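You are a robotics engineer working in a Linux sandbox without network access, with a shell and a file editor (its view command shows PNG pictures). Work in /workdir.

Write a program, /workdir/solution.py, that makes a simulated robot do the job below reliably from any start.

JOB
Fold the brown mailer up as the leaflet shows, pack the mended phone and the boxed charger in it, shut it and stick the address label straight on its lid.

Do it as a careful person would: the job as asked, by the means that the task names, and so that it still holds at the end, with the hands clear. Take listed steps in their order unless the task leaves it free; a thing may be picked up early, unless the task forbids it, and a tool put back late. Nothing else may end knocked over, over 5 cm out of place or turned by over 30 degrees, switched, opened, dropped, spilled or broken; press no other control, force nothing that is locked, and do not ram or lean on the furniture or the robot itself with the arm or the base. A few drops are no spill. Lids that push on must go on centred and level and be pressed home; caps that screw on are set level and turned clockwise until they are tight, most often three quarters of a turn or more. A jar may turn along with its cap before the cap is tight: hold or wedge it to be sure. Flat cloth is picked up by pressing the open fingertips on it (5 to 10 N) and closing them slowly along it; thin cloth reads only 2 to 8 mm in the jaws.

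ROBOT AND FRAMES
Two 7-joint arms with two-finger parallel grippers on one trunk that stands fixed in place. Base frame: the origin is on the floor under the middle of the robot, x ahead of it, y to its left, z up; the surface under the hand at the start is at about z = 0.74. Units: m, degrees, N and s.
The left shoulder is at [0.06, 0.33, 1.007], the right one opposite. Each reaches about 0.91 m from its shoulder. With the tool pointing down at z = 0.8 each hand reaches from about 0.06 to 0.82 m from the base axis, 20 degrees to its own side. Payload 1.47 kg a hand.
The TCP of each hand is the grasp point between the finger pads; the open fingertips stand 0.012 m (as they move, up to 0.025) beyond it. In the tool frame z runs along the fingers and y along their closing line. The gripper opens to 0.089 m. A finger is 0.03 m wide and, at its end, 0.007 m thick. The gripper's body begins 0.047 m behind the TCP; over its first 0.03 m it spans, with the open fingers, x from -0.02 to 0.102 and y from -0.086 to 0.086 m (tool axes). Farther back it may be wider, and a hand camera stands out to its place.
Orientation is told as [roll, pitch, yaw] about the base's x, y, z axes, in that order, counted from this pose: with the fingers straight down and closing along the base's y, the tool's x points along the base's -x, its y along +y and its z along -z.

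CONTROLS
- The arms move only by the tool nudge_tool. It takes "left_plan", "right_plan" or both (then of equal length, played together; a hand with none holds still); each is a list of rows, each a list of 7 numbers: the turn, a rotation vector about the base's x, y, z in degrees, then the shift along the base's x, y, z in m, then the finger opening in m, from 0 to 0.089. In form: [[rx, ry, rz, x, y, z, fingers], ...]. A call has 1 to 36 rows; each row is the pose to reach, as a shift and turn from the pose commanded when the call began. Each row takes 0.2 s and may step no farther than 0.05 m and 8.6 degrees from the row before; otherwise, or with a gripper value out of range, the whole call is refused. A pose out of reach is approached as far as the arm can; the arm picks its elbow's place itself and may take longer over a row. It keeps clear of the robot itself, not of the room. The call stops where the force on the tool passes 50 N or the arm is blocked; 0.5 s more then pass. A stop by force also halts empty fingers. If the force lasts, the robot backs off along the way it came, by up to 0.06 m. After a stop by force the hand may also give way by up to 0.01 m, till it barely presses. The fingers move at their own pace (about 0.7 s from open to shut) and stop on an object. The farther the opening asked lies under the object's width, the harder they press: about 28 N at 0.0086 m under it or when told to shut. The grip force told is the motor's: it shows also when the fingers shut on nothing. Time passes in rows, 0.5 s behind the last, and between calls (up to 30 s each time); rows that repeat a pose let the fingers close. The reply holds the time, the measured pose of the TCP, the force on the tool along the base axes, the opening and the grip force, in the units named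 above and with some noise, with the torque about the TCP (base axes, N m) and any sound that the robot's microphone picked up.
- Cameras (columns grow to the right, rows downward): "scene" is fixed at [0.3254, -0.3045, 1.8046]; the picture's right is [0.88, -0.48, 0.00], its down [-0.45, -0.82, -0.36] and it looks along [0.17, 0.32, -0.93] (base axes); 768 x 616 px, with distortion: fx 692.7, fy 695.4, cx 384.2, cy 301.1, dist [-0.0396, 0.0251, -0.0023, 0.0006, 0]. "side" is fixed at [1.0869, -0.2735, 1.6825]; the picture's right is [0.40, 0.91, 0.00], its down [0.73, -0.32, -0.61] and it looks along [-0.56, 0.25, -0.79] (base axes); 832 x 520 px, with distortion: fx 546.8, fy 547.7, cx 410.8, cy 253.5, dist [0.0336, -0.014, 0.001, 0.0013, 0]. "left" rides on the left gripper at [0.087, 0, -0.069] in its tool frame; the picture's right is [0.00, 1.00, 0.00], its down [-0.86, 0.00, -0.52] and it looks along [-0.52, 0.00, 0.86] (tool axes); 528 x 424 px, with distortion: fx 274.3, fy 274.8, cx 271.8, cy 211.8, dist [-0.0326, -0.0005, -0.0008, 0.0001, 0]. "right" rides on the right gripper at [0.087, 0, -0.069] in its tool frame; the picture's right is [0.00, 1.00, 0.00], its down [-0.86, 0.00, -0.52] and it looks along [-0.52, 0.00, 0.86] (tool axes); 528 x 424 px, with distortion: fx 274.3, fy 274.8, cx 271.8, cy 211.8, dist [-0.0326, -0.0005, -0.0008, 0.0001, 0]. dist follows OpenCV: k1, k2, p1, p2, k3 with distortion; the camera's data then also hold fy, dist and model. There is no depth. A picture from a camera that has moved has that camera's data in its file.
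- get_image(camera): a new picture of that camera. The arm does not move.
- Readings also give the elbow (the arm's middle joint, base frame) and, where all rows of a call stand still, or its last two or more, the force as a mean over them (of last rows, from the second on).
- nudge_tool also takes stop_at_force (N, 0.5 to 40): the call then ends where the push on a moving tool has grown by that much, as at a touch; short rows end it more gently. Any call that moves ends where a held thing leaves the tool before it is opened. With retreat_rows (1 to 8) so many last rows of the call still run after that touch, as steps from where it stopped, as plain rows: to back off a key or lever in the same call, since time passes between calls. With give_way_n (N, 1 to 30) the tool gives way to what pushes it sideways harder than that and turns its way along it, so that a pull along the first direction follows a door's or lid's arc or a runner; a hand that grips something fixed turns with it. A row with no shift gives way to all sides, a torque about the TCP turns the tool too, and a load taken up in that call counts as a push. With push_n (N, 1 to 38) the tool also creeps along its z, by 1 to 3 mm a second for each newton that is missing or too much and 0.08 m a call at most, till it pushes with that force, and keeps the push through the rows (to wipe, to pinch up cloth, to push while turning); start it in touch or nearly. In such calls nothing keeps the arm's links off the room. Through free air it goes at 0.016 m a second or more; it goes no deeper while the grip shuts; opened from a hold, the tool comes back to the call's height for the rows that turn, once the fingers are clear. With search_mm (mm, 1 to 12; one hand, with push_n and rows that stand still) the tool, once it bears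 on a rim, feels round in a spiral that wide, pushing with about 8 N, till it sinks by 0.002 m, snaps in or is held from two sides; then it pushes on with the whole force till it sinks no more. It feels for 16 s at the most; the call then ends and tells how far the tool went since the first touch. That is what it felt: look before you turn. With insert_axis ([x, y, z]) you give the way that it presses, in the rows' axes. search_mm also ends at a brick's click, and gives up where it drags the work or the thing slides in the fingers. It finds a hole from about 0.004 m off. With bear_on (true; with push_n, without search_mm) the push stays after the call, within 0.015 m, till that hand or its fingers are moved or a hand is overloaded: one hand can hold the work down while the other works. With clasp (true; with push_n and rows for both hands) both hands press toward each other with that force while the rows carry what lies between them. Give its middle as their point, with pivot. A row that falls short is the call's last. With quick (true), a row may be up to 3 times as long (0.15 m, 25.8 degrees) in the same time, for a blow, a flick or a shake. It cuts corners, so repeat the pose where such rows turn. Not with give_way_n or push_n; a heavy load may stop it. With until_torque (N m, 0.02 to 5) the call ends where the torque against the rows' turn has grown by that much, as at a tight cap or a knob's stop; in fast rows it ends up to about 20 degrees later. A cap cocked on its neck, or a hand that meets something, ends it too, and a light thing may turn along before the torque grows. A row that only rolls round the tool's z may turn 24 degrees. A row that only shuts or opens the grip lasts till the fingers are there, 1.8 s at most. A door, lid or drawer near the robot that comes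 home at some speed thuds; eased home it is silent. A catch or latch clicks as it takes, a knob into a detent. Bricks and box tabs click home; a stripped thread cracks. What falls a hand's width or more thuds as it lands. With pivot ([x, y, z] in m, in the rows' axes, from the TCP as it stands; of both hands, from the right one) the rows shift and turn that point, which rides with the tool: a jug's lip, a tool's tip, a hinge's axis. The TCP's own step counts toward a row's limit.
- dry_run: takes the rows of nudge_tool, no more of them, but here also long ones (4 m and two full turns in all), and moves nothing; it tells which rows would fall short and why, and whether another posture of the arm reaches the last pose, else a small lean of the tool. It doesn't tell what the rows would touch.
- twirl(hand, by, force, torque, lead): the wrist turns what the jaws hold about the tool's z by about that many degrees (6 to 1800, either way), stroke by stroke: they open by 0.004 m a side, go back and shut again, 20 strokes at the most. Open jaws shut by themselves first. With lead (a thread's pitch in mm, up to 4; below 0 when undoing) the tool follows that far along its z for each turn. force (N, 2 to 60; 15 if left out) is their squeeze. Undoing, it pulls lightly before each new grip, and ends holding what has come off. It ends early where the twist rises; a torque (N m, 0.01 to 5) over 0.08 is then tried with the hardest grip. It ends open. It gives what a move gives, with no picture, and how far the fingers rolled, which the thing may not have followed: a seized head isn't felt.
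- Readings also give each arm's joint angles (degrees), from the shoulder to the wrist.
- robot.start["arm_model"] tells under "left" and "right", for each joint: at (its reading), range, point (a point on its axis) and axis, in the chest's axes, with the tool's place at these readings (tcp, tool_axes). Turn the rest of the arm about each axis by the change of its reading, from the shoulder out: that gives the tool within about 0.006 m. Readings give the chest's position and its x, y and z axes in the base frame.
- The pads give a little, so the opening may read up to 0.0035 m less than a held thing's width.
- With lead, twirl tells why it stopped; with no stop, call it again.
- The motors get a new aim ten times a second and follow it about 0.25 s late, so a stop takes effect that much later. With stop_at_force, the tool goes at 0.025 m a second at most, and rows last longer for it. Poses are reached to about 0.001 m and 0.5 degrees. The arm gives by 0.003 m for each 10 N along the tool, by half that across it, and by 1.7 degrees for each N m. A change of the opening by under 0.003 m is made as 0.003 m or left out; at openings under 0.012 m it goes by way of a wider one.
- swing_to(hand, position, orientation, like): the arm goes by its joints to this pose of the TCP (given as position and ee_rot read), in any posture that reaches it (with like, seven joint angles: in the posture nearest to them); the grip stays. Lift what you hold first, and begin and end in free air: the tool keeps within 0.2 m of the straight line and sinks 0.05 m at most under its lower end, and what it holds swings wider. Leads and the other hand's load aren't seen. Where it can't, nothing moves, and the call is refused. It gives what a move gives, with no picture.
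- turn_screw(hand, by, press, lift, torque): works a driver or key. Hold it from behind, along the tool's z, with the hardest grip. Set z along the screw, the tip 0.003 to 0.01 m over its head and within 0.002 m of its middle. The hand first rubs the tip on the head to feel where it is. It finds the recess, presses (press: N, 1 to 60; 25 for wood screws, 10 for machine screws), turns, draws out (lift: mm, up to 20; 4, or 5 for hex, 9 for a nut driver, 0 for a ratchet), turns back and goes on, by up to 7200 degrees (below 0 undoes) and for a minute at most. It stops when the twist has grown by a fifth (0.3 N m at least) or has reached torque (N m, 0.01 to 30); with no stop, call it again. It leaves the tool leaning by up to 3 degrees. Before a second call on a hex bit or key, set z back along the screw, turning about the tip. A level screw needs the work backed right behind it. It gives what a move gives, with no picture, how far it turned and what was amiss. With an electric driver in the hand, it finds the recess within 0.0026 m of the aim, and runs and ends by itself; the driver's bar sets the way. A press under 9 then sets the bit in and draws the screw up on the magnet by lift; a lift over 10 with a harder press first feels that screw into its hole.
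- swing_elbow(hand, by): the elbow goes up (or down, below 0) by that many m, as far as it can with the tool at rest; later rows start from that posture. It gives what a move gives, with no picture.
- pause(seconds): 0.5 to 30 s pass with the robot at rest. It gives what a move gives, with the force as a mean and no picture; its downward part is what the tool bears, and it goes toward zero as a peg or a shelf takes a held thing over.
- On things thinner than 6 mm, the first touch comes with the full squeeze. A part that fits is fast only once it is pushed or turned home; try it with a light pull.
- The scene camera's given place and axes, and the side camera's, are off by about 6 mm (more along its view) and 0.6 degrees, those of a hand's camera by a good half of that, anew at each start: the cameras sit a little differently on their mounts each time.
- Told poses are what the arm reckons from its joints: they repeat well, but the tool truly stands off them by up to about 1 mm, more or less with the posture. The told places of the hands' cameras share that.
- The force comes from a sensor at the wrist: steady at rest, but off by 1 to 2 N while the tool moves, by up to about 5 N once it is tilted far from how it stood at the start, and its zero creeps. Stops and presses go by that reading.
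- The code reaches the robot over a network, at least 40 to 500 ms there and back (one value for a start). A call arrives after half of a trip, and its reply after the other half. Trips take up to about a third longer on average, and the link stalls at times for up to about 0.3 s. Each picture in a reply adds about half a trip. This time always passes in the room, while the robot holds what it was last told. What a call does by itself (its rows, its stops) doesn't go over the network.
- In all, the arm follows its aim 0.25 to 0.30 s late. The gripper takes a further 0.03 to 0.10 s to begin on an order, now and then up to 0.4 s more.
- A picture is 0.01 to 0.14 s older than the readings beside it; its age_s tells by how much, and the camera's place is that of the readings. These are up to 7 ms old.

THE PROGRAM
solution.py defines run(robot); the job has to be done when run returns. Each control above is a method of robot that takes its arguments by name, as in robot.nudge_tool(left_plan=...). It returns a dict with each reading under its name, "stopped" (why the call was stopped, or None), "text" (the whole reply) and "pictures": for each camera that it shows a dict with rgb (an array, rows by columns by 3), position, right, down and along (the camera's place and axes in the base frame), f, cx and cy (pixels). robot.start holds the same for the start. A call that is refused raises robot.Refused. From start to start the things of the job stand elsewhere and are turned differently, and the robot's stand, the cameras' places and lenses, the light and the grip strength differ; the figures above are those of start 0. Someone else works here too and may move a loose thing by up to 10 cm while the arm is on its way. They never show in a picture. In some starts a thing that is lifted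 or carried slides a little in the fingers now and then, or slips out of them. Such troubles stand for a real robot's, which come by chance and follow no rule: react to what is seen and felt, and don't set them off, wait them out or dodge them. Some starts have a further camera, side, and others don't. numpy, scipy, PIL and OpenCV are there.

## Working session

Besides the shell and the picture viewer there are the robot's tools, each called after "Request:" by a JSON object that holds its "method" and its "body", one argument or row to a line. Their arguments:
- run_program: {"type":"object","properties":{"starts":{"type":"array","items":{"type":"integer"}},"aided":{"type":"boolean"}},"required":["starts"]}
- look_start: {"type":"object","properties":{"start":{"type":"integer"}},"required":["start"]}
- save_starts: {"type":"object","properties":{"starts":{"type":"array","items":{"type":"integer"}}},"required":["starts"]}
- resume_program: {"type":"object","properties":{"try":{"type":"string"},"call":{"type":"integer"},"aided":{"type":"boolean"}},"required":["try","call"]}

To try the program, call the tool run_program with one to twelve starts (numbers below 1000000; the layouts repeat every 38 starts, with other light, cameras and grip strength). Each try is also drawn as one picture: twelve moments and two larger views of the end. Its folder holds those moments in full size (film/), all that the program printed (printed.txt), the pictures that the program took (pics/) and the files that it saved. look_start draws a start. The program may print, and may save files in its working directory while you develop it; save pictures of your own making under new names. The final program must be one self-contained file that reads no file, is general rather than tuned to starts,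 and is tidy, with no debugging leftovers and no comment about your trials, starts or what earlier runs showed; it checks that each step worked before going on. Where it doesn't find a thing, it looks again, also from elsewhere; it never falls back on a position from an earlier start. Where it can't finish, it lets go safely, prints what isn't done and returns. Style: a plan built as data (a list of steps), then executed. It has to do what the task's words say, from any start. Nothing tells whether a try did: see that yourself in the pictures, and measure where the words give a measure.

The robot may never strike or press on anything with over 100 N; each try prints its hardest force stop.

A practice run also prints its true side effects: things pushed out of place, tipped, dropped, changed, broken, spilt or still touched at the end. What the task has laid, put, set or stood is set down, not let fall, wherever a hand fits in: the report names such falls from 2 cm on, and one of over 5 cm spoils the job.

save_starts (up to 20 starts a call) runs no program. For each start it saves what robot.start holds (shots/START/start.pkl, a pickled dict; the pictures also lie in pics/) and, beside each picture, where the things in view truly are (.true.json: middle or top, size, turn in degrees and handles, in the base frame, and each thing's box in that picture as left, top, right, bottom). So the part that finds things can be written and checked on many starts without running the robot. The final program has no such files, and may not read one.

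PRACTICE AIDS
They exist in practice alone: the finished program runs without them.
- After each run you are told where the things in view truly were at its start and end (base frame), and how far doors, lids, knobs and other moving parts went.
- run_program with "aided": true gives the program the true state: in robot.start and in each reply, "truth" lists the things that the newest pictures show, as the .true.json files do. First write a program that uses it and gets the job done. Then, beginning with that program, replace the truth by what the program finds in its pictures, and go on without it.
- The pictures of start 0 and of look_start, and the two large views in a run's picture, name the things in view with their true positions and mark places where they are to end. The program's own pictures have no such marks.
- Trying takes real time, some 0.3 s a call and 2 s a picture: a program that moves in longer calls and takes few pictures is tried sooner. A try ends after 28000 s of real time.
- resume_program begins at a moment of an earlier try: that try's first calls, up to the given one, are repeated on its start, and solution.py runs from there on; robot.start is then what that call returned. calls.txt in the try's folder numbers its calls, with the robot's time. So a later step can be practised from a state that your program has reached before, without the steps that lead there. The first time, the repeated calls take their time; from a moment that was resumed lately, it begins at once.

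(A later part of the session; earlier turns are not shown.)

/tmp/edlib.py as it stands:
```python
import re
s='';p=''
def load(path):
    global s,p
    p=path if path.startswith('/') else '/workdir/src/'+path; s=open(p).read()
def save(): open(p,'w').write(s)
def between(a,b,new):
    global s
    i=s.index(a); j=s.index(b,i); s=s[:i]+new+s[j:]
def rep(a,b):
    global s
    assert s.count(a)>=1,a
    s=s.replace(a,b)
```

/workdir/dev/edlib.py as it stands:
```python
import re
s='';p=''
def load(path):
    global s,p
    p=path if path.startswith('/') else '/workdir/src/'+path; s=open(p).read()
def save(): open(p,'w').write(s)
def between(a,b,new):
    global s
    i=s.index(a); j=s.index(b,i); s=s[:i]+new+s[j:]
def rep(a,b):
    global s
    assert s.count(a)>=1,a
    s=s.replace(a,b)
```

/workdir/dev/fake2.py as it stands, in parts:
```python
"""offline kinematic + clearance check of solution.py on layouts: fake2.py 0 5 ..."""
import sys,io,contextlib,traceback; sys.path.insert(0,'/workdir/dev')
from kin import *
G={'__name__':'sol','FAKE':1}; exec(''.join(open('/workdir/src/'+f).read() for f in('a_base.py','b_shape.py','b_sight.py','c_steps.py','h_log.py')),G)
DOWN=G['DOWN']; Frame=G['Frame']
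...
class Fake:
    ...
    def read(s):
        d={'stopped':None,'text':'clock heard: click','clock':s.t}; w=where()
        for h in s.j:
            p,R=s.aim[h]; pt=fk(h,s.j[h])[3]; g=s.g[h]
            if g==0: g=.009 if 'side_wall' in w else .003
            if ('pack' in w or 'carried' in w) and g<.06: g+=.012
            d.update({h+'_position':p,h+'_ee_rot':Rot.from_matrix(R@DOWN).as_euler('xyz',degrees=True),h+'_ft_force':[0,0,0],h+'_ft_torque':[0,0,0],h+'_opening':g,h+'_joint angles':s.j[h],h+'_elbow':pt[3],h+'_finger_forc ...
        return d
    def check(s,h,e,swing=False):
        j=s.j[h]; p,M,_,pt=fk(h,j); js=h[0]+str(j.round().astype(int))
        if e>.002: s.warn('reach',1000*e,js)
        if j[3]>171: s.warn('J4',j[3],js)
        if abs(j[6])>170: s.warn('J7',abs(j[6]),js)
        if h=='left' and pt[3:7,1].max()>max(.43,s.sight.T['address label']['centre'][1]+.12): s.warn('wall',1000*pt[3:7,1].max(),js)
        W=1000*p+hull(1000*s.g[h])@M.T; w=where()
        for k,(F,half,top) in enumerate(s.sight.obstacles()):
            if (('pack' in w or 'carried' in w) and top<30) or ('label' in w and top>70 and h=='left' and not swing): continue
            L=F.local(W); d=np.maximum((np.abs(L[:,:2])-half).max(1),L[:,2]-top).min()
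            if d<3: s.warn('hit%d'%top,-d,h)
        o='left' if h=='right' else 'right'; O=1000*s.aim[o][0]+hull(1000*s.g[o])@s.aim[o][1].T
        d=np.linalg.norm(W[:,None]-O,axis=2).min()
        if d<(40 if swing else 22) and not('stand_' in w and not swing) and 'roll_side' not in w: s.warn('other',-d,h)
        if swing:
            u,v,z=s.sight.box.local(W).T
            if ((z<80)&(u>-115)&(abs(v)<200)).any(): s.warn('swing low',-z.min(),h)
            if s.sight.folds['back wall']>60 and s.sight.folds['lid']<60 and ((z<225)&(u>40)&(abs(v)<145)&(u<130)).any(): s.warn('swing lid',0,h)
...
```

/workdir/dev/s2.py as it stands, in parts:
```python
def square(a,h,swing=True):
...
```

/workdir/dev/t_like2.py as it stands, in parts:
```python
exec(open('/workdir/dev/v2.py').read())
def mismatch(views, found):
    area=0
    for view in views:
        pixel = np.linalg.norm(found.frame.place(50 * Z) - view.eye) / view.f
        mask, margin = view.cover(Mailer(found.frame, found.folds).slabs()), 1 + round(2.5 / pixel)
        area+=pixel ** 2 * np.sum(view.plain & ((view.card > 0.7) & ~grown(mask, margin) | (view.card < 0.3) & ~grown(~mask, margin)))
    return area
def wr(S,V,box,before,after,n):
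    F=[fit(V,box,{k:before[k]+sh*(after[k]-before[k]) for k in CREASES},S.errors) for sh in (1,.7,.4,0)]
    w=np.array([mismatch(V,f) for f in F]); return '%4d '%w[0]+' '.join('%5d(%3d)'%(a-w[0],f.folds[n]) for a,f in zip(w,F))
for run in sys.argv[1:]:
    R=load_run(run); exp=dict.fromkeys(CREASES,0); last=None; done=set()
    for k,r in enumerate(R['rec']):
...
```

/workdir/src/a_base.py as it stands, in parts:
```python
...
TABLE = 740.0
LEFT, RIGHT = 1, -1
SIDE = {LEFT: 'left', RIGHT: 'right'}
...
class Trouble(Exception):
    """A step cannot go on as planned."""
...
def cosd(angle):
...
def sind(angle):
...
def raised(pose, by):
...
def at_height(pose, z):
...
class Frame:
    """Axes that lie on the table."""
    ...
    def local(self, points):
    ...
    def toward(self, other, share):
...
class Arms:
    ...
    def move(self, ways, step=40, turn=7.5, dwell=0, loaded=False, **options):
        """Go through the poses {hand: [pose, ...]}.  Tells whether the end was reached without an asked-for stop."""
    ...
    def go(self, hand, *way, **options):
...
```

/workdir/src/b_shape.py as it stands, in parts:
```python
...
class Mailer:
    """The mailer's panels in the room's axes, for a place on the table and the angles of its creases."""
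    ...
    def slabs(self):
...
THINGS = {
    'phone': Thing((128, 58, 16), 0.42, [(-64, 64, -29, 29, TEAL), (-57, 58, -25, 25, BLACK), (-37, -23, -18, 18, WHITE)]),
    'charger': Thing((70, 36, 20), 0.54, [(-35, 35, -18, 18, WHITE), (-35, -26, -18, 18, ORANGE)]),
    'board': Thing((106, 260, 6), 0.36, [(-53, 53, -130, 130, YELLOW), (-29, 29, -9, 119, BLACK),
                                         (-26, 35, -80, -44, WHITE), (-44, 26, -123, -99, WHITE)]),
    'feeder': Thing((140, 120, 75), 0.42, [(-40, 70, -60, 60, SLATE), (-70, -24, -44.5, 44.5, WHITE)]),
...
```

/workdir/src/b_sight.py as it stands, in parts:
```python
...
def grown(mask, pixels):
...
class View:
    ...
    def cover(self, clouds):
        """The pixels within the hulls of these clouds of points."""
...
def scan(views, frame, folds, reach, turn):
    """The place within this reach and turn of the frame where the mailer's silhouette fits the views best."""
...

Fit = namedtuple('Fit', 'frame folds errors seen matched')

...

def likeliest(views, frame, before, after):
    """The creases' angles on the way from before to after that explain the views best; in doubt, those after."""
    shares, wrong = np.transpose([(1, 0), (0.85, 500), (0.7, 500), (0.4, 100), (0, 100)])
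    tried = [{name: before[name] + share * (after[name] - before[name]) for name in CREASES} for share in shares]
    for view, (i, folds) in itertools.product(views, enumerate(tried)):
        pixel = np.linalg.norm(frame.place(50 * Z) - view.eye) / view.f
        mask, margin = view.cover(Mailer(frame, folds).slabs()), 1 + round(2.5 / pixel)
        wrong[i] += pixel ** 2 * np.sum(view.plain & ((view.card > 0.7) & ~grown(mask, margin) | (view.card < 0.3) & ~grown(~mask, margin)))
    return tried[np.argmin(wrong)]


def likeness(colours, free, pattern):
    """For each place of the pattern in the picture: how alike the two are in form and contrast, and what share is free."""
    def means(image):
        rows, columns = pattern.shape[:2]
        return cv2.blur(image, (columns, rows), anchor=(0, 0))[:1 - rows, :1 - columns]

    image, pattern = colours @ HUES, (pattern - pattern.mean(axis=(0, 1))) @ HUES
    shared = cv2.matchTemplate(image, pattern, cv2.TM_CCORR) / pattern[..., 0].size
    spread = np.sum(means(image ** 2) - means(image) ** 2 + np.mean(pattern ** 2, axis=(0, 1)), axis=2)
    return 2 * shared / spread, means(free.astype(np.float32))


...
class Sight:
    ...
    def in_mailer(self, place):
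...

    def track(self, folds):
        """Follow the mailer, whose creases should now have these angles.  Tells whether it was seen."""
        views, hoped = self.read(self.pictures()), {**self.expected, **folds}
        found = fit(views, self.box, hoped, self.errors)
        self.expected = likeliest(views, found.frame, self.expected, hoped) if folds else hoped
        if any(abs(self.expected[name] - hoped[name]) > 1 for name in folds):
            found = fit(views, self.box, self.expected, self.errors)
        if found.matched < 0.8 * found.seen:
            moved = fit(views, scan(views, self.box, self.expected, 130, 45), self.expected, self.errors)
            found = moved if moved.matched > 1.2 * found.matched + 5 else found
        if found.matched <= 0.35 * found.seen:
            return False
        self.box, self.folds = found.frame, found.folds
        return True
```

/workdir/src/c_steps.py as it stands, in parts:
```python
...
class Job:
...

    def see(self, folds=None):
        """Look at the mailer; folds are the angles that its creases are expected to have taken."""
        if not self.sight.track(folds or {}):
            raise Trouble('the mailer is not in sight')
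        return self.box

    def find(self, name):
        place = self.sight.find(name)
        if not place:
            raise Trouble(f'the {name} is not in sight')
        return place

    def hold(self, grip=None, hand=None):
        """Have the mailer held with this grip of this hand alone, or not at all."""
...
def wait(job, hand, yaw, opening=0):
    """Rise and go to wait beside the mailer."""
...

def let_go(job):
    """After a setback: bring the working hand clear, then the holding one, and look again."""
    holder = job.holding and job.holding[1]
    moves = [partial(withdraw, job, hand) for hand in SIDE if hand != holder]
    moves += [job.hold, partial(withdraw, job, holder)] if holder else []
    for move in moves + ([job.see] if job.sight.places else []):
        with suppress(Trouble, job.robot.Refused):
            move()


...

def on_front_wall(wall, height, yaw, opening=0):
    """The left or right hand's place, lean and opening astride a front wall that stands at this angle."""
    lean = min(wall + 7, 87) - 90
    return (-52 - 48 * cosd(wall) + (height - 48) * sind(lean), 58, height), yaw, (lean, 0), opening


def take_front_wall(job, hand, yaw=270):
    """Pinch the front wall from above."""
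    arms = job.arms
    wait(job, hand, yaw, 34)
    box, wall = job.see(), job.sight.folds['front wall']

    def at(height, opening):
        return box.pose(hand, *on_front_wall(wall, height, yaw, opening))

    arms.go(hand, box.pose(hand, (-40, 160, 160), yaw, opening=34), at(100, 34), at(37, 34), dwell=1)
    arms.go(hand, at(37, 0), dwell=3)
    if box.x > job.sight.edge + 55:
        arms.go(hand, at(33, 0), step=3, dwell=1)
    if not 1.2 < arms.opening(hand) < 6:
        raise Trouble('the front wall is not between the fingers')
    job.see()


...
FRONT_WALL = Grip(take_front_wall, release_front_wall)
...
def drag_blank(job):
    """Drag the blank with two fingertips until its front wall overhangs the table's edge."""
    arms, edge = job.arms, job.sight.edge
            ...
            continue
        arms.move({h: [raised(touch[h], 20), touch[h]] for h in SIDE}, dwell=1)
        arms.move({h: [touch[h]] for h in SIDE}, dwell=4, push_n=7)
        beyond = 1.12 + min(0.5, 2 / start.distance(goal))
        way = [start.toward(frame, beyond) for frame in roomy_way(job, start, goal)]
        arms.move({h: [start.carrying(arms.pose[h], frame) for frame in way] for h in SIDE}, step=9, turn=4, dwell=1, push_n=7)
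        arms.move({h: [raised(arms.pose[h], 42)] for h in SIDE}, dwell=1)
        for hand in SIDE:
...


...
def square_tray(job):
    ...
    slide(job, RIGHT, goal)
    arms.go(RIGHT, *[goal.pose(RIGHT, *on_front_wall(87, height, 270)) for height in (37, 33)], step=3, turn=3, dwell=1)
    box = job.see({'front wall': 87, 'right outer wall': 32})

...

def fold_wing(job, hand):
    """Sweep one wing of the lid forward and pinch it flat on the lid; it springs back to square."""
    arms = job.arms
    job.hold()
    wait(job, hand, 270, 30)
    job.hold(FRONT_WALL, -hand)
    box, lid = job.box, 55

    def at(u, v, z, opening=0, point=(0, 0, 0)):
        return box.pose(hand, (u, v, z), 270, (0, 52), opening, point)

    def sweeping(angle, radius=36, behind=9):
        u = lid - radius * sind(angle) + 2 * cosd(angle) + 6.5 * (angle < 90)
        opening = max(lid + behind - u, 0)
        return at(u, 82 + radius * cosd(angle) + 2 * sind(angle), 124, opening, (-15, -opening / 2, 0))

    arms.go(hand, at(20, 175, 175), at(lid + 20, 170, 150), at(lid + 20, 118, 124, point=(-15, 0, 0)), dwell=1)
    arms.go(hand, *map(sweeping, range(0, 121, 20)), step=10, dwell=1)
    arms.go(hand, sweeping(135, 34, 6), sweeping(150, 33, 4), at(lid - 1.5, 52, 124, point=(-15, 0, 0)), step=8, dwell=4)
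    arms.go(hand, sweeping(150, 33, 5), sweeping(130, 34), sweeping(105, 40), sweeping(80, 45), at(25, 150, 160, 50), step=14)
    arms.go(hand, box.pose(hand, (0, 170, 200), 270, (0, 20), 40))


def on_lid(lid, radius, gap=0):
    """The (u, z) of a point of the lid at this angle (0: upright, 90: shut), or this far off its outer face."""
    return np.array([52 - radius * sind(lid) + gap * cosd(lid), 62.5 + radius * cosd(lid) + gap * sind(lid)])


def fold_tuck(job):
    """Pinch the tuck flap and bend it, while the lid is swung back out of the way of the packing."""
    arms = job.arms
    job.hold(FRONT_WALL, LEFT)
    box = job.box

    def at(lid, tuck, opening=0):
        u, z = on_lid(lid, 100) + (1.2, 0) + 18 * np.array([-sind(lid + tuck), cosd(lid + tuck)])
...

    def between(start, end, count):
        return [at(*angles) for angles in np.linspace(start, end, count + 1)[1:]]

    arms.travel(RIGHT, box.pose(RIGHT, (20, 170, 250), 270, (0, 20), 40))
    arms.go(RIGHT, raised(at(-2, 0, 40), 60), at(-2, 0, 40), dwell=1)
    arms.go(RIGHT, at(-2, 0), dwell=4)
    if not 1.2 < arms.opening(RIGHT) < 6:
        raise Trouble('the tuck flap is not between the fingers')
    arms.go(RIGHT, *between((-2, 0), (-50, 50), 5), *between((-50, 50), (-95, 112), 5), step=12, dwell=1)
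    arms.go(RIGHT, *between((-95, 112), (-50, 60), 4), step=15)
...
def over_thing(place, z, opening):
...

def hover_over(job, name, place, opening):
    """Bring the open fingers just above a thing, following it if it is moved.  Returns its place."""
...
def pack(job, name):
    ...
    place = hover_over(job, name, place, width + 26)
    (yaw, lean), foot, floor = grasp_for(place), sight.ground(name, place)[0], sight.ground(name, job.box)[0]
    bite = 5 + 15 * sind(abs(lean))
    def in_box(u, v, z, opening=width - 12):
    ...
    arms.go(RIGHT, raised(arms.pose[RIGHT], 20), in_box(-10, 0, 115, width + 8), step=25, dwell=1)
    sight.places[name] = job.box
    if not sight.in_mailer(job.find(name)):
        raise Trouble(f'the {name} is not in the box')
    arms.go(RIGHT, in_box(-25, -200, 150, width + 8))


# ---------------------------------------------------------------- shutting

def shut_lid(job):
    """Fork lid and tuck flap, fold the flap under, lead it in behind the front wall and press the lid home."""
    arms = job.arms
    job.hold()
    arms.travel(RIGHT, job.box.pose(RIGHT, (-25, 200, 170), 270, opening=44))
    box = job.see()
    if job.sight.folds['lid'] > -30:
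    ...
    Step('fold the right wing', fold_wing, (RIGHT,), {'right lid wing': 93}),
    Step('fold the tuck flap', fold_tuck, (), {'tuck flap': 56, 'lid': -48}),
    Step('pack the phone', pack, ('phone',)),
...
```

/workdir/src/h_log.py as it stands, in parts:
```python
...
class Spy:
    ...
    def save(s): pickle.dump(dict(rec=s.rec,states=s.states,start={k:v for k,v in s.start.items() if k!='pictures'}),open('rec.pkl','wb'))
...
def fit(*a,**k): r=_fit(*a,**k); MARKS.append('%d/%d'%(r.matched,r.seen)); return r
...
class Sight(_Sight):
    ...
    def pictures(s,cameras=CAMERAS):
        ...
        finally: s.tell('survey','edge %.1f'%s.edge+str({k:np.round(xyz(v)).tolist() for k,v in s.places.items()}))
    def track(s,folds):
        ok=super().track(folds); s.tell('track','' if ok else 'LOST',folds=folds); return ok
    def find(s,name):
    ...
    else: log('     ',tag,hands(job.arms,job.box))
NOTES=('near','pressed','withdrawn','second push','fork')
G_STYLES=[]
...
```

```bash
cd /workdir; cat > /tmp/ed1.py <<'EOF'
import sys; sys.path.insert(0,'/workdir/dev')
from edlib import *
import edlib
load('b_sight.py')
rep("Fit = namedtuple('Fit', 'frame folds errors seen matched')","Fit = namedtuple('Fit', 'frame folds errors seen matched')")
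between('def likeliest','def likeness','''def mismatch(views, found):
    """The area in mm² where the views show card and the fitted mailer has none, or the other way round."""
    area = 0
    for view in views:
        pixel = np.linalg.norm(found.frame.place(50 * Z) - view.eye) / view.f
        mask, margin = view.cover(Mailer(found.frame, found.folds).slabs()), 1 + round(2.5 / pixel)
        wrong = (view.card > 0.7) & ~grown(mask, margin) | (view.card < 0.3) & ~grown(~mask, margin)
        area += pixel ** 2 * np.sum(view.plain & wrong)
    return area


''')
i=edlib.s.index('    def track(self, folds):')
edlib.s=edlib.s[:i]+'''    def track(self, folds, finished=True):
        """Follow the mailer, whose creases may have gone all or part of the way to these angles.  Tells whether it was seen."""
        views = self.read(self.pictures())
        doubts = {1: 0 if finished else 200, 0.7: 600, 0.4: 200, 0: 100} if folds else {0: 0}
        guesses = [{name: angle + share * (folds.get(name, angle) - angle) for name, angle in self.expected.items()}
                   for share in doubts]

        def likeliest(frame):
            fits = [fit(views, frame, guess, self.errors) for guess in guesses]
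            best = np.argmin([mismatch(views, found) + doubt for found, doubt in zip(fits, doubts.values())])
            return fits[best], guesses[best]

        found, guess = likeliest(self.box)
        if found.matched < 0.8 * found.seen:
            moved = likeliest(scan(views, self.box, guess, 130, 45))
            if moved[0].matched > 1.2 * found.matched + 5:
                found, guess = moved
        if found.matched <= 0.35 * found.seen:
            return False
        self.box, self.folds, self.expected = found.frame, found.folds, guess
        return True


'''
save()
load('c_steps.py')
between('    def see(self, folds=None):','    def find(self','''    def see(self, folds=None, finished=True):
        """Look at the mailer; folds are the angles toward which its creases have just been worked."""
        if not self.sight.track(folds or {}, finished):
            raise Trouble('the mailer is not in sight')
        return self.box

''')
rep('def let_go(job):','def let_go(job, folds=None):')
rep("([job.see] if job.sight.places else [])","([partial(job.see, folds, False)] if job.sight.places else [])")
rep('''        let_go(job)
        return str(trouble)''','''        let_go(job, step.folds)
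        return str(trouble)''')
# front wall pinch
between('def on_front_wall','def take_front_wall','''def on_front_wall(job, wall, height, yaw, opening=0):
    """A hand's place, lean and opening astride a front wall at this angle; the lean keeps a locked box from tipping."""
    lean = 1 if job.locked == set(SIDE) else min(wall + 7, 87) - 90
    return (-52 - 48 * cosd(wall) + (height - 48) * sind(lean), 58, height), yaw, (lean, 0), opening


''')
rep('*on_front_wall(wall, height','*on_front_wall(job, wall, height')
rep('*on_front_wall(87, height','*on_front_wall(job, 87, height')
# drag
rep('''        arms.move({h: [raised(touch[h], 20), touch[h]] for h in SIDE}, dwell=1)
        arms.move({h: [touch[h]] for h in SIDE}, dwell=4, push_n=7)
''','''        arms.move({h: [raised(touch[h], 20), touch[h], raised(touch[h], -4), raised(touch[h], -8)] for h in SIDE}, dwell=1)
        job.note('preload')
''')
rep("step=9, turn=4, dwell=1, push_n=7)","step=9, turn=4, dwell=1)\n        job.note('dragged blank')")
rep("arms.move({h: [raised(arms.pose[h], 42)] for h in SIDE}, dwell=1)","arms.move({h: [at_height(arms.pose[h], 45)] for h in SIDE}, dwell=1)")
# wing
between('def fold_wing','def on_lid(','''def fold_wing(job, hand):
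    """Sweep one wing of the lid forward and pinch it flat on the lid; it springs back to square."""
    arms = job.arms
    job.hold()
    wait(job, hand, 270, 30)
    job.hold(FRONT_WALL, -hand)
    box, lid = job.box, 55 - 7 * job.setbacks

    def at(u, v, z, opening=0, point=(0, 0, 0)):
        return box.pose(hand, (u, v, z), 270, (0, 52), opening, point)

    def sweeping(angle, radius=42, behind=9):
        u = lid - radius * sind(angle) + 2 * cosd(angle) + 6.5 * (angle < 90)
        opening = max(lid + behind - u, 0)
        return at(u, 82 + radius * cosd(angle) + 2 * sind(angle), 121, opening, (-15, -opening / 2, 0))

    arms.go(hand, at(20, 175, 175), at(75, 170, 150), at(75, 123, 121, point=(-15, 0, 0)), dwell=1)
    arms.go(hand, *map(sweeping, range(0, 81, 20)), step=10, dwell=1)
    job.note('wing 80')
    arms.go(hand, sweeping(100), sweeping(120, 39), step=10, dwell=1)
    job.note('wing 120')
    arms.go(hand, sweeping(135, 36, 6), sweeping(150, 34, 4), at(lid - 1.5, 52, 121, point=(-15, 0, 0)), step=8, dwell=4)
    job.note('wing pinched')
    if not 4.5 < arms.opening(hand) < 16:
        raise Trouble('the wing is not between the fingers')
    arms.go(hand, sweeping(150, 33, 5), sweeping(130, 34), sweeping(105, 40), sweeping(80, 45), at(25, 150, 160, 50), step=14)
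    arms.go(hand, box.pose(hand, (0, 170, 200), 270, (0, 20), 40))


''')
# tuck
rep('''    job.hold(FRONT_WALL, LEFT)
    box = job.box

    def at(lid, tuck''','''    job.hold(FRONT_WALL, LEFT)
    box, start = job.box, (job.sight.folds['lid'], job.sight.folds['tuck flap'])

    def at(lid, tuck''')
rep('''raised(at(-2, 0, 40), 60), at(-2, 0, 40), dwell=1)
    arms.go(RIGHT, at(-2, 0), dwell=4)''','''at_height(at(*start, 40), 240), at(*start, 40), dwell=1)
    arms.go(RIGHT, at(*start), dwell=4)''')
rep('*between((-2, 0), (-50, 50), 5)','*between(start, (-50, 50), 5)')
rep('def between(start, end, count):\n        return [at(*angles) for angles in np.linspace(start, end, count + 1)[1:]]','def between(first, last, count):\n        return [at(*angles) for angles in np.linspace(first, last, count + 1)[1:]]')
rep("{'tuck flap': 56, 'lid': -48}","{'tuck flap': 55, 'lid': -45}")
# pack
between('def hover_over','    (yaw, lean), foot','''def go_over(job, place, z, opening):
    pose = job.arms.pose[RIGHT]
    job.arms.go(RIGHT, at_height(pose, max(130, pose[2] - TABLE)), over_thing(place, 130, opening), over_thing(place, z, opening), dwell=1)


def look_for(job, name, opening):
    """Look for a thing from above its last place, then from above its way to the box."""
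    last = job.sight.places[name]
    for share in 0, 0.5, 1:
        go_over(job, last.toward(Frame(job.box.x - 20, job.box.y, last.yaw), share), 130, opening)
        place = job.sight.find(name)
        if place:
            return place
    raise Trouble(f'the {name} is not in sight')


def hover_over(job, name, opening):
    """Bring the open fingers just above a thing, following it if it is moved.  Returns its place, or None if it is packed."""
    for _ in range(5):
        aimed = look_for(job, name, opening)
        if job.sight.in_mailer(aimed):
            return None
        go_over(job, aimed, 60, opening)
        place = job.sight.find(name)
        if place and np.hypot(place.x - aimed.x, place.y - aimed.y) < 10:
            return place
    raise Trouble(f'the {name} does not stay in one place')


def pack(job, name):
    """Take a thing from where it lies and lay it in the middle of the box."""
    arms, sight, width = job.arms, job.sight, THINGS[name].size[1]
    job.hold()
    arms.go(LEFT, job.box.pose(LEFT, (-20, 230, 170), 270, opening=89))
    place = hover_over(job, name, width + 26)
    if not place:
        return
''')
rep("    sight.places[name] = job.box\n","    sight.places[name] = Frame(job.box.x, job.box.y, job.box.yaw + 90)\n")
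save()
load('h_log.py')
rep("def track(s,folds):\n        ok=super().track(folds);","def track(s,folds,finished=True):\n        ok=super().track(folds,finished);")
rep("NOTES=('near','pressed','withdrawn','second push','fork')","NOTES=('wing 80','wing 120','wing pinched','withdrawn')")
save()
load('/workdir/dev/fake2.py')
rep("def track(s,folds):","def track(s,folds,finished=True):")
rep("if g==0: g=.009 if 'side_wall' in w else .003","if g==0: g=.009 if 'side_wall' in w or 'fold_wing' in w and 'front_wall' not in w else .003")
save()
EOF
python3 /tmp/ed1.py; grep -n "def go_over" -A3 src/c_steps.py; dev/fk
```

```text
585:def go_over(job, place, z, opening):
586-    pose = job.arms.pose[RIGHT]
587-    job.arms.go(RIGHT, at_height(pose, max(130, pose[2] - TABLE)), over_thing(place, 130, opening), over_thing(place, z, opening), dwell=1)
588-
style 0 [(356, 18), (356, -75), (462, -70), (500, -25)] ['room 462 -70 0 False', '-10 40 [ -4. -29.   ']
style 2 [(456, -28), (456, -125), (492, -25), (495, -25)] ['room 492 -25 0 True', '0 40 [ 18.  -2.   0.']
style 4 [(508, 30), (456, 28), (492, -25), (495, -25)] ['room 492 -25 0 True', '0 40 [ 14.  19.   0.']
style 6 [(406, -5), (406, -80), (462, -25), (500, -25)] ['room 462 -25 0 True', '0 40 [ 38.   7.   0.']
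style 8 [(508, -65), (456, -28), (492, -25), (495, -25)] ['room 492 -25 0 True', '0 40 [  20.   11.   ']
style 10 [(356, 18), (356, -35), (432, -30), (500, -25)] ['room 432 -30 0 True', '0 40 [ 36.  -3.   0.']
style 12 [(558, -110), (506, -50), (542, -25), (545, -25)] ['room 542 -25 0 True', '0 40 [ -1.  17.   0.']
style 14 [(406, -5), (406, -30), (462, -25), (500, -25)] ['room 462 -25 0 True', '0 40 [ 17.  -5.   0.']
style 16 [(356, 18), (356, -25), (462, -25), (500, -25)] ['room 462 -25 0 True', '20 60 [ 20. -15.   0']
style 18 [(306, 40), (306, -40), (450, 35), (500, -15)] ['room 450 35 0 False', '0 40 [-29. -13.   0.']
style 20 [(306, 10), (306, -180), (560, -110), (500, -25)] ['room 560 -110 0 Fals', '0 40 [ 64.   9.   0.']
style 22 [(306, 40), (306, -40), (400, -30), (500, -25)] ['room 400 -30 0 False', '10 40 [ 44.  -6.   0']
style 24 [(458, 10), (406, 5), (462, -25), (500, -25)] ['room 462 -25 0 True', '10 40 [ 13.  -8.   0']
style 26 [(356, 18), (356, -20), (422, -50), (500, -100)] ['room 422 -50 0 True', '0 40 [  39.   -3.   ']
style 28 [(306, 40), (306, -40), (430, -25), (500, -25)] ['room 430 -25 0 False', '20 40 [ 22.  -6.   0']
style 30 [(306, 20), (306, -170), (420, -170), (500, -45)] ['room 420 -170 0 Fals', '30 40 [ 60.   1.   0']
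style 32 [(356, 18), (356, -135), (402, -25), (500, -60)] ['room 402 -25 0 False', '0 40 [ -2. -17.   0.']
style 34 [(356, -18), (356, -155), (552, -25), (500, -25)] ['room 552 -25 0 False', '10 40 [ 73.  -3.   0']
style 36 [(458, -20), (406, -5), (462, -25), (500, -25)] ['room 462 -25 0 True', '0 40 [  2.   2.   0.']
style 1 [(458, -40), (406, -5), (452, -25), (470, -55)] ['room 452 -25 0 True', '0 40 [  32.    5.   ']
style 3 [(356, 2), (356, -185), (392, -105), (520, -55)] ['room 392 -105 0 Fals', '0 40 [  39.  -14.   ']
style 5 [(508, -20), (456, -22), (492, -25), (495, -25)] ['room 492 -25 0 True', '0 40 [ 20.  22.   0.']
style 7 [(306, 40), (306, -40), (400, -25), (500, -40)] ['room 400 -25 0 False', '0 40 [  12.  -26.   ']
style 9 [(306, 40), (306, -40), (440, -25), (500, -25)] ['room 440 -25 0 False', '-10 40 [-44. -31.   ']
style 11 [(406, 10), (406, -30), (452, -20), (500, -25)] ['room 452 -20 0 True', '0 40 [ 35.  13.   0.']
style 13 [(458, -20), (406, -5), (462, -25), (500, -25)] ['room 462 -25 0 True', '0 40 [ 25.   3.   0.']
style 15 [(508, 35), (456, 28), (492, -15), (495, -25)] ['room 492 -15 0 True', '0 40 [-14.   3.   0.']
style 17 [(558, -50), (506, -50), (542, -25), (545, -25)] ['room 542 -25 0 True', '0 40 [-10.   7.   0.']
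style 19 [(406, -5), (406, -75), (452, -25), (500, -25)] ['room 452 -25 0 True', '10 40 [-11.  -7.   0']
style 21 [(306, 40), (306, -45), (410, -60), (500, -25)] ['room 410 -60 0 False', '0 40 [-28. -20.   0.']
style 23 [(456, -28), (456, -130), (492, -125), (495, -25)] ['room 492 -125 0 True', '0 40 [ 26.  -8.   0.']
style 25 [(306, 40), (306, -40), (410, -25), (500, -25)] ['room 410 -25 0 False', '10 40 [ 38.  -2.   0']
style 27 [(456, -28), (456, -145), (492, -25), (495, -25)] ['room 492 -25 0 True', '0 40 [  1.   1.   0.']
style 29 [(406, 40), (406, -35), (462, -25), (500, -25)] ['room 462 -25 0 True', '-10 40 [-13. -26.   ']
style 31 [(458, -20), (406, -5), (462, -25), (500, -25)] ['room 462 -25 0 True', '0 40 [ 32.   7.   0.']
style 33 [(456, -12), (456, -60), (492, -30), (495, -25)] ['room 492 -30 0 True', '0 40 [-24.  -7.   0.']
style 35 [(356, 18), (356, -20), (462, -25), (500, -25)] ['room 462 -25 0 True', '10 40 [ -7.  -5.   0']
style 37 [(458, -20), (406, -5), (462, -25), (500, -70)] ['room 462 -25 0 True', '0 40 [ 35.   3.   0.']
carry:1038/release_side_wall:952 wall 22:431 7:431
crease_back_wall:1072/drag_blank:1017 drag brush 18:15 11:9
crease_back_wall:1072/drag_blank:1018 J7 22:171
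lay_label:1537 other 30:-14
lay_label:1539 other 30:-14
stand_back_wall:1117 reach 17:3
take_front_wall:965/wait:821 wall 22:431 7:431
take_side_wall:938/wait:821 wall 7:430
```

```bash
cd /workdir; cat > /tmp/ed2.py <<'EOF'
import sys; sys.path.insert(0,'/workdir/dev')
from edlib import *
load('c_steps.py')
between('def go_over','def hover_over','''def by_the_box(job):
    """The right hand, turned as it is, beside the box and clear of the open lid."""
    return np.r_[job.box.place((-25, -200, 150)), job.arms.pose[RIGHT][3:]]


def go_over(job, place, z, opening):
    """Bring the right hand over a place; to and from the box it goes round the open lid."""
    pose = job.arms.pose[RIGHT]
    detour = any(np.linalg.norm(job.box.local(point)[:2]) < 100 for point in (pose[:3], place.origin))
    job.arms.go(RIGHT, at_height(pose, max(130, pose[2] - TABLE)), *[by_the_box(job)] * detour,
                over_thing(place, 130, opening), over_thing(place, z, opening), dwell=1)


def look_for(job, name, opening):
    """Look for a thing from above its last place, then from beside and above the box."""
    box = job.box
    for lookout in job.sight.places[name], Frame(box.x - 25, box.y - 200, 90), Frame(box.x - 20, box.y, 90):
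        go_over(job, lookout, 130, opening)
        place = job.sight.find(name)
        if place:
            return place
    raise Trouble(f'the {name} is not in sight')


''')
between('def pack(job','    (yaw, lean), foot','''def lay_in_box(job, name, place):
    """Take a thing from its place and lay it in the middle of the box."""
    arms, sight, width = job.arms, job.sight, THINGS[name].size[1]
''')
rep('''        raise Trouble(f'the {name} is not in the box')
    arms.go(RIGHT, in_box(-25, -200, 150, width + 8))
''','''        raise Trouble(f'the {name} is not in the box')


def pack(job, name):
    """Pack a thing, unless it already lies in the box."""
    job.hold()
    job.arms.go(LEFT, job.box.pose(LEFT, (-20, 230, 170), 270, opening=89))
    place = hover_over(job, name, THINGS[name].size[1] + 26)
    if place:
        lay_in_box(job, name, place)
    job.arms.go(RIGHT, by_the_box(job))
''')
save()
load('/workdir/dev/fake2.py')
rep("('pack' in w or 'carried' in w) and g<.06","('pack' in w or 'carried' in w or 'lay_in_box' in w) and g<.06")
rep("(('pack' in w or 'carried' in w) and top<30)","(('pack' in w or 'carried' in w or 'lay_in_box' in w) and top<30)")
save()
EOF
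python3 /tmp/ed2.py; dev/fk | grep -v ^style; src/mk h_log.py; grep -h "label \[" runs/086_start*/log.txt | grep press_label | cut -c1-220
```

```text
carry:1038/release_side_wall:952 wall 22:431 7:431
crease_back_wall:1072/drag_blank:1017 drag brush 18:15 11:9
crease_back_wall:1072/drag_blank:1018 J7 22:171
lay_label:1549 other 30:-14
lay_label:1551 other 30:-14
stand_back_wall:1117 reach 17:3
take_front_wall:965/wait:821 wall 22:431 7:431
take_side_wall:938/wait:821 wall 7:430
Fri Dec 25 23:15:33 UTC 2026
 70  684s find [press_label] s0.43 s0.09 s0.68 label [515.0, -21.0, 2.0] e(0.0 -0.0 -0.4) true [0.515, -0.021, 0.804] y-88.0 t0 z[0.804, 0.805] 510 -22 1.6 e(-0.2 1.2 0.1) F=89 B=90 lid=90 tuck=89 lo=90 lt=95 ro=90 rt=91
```

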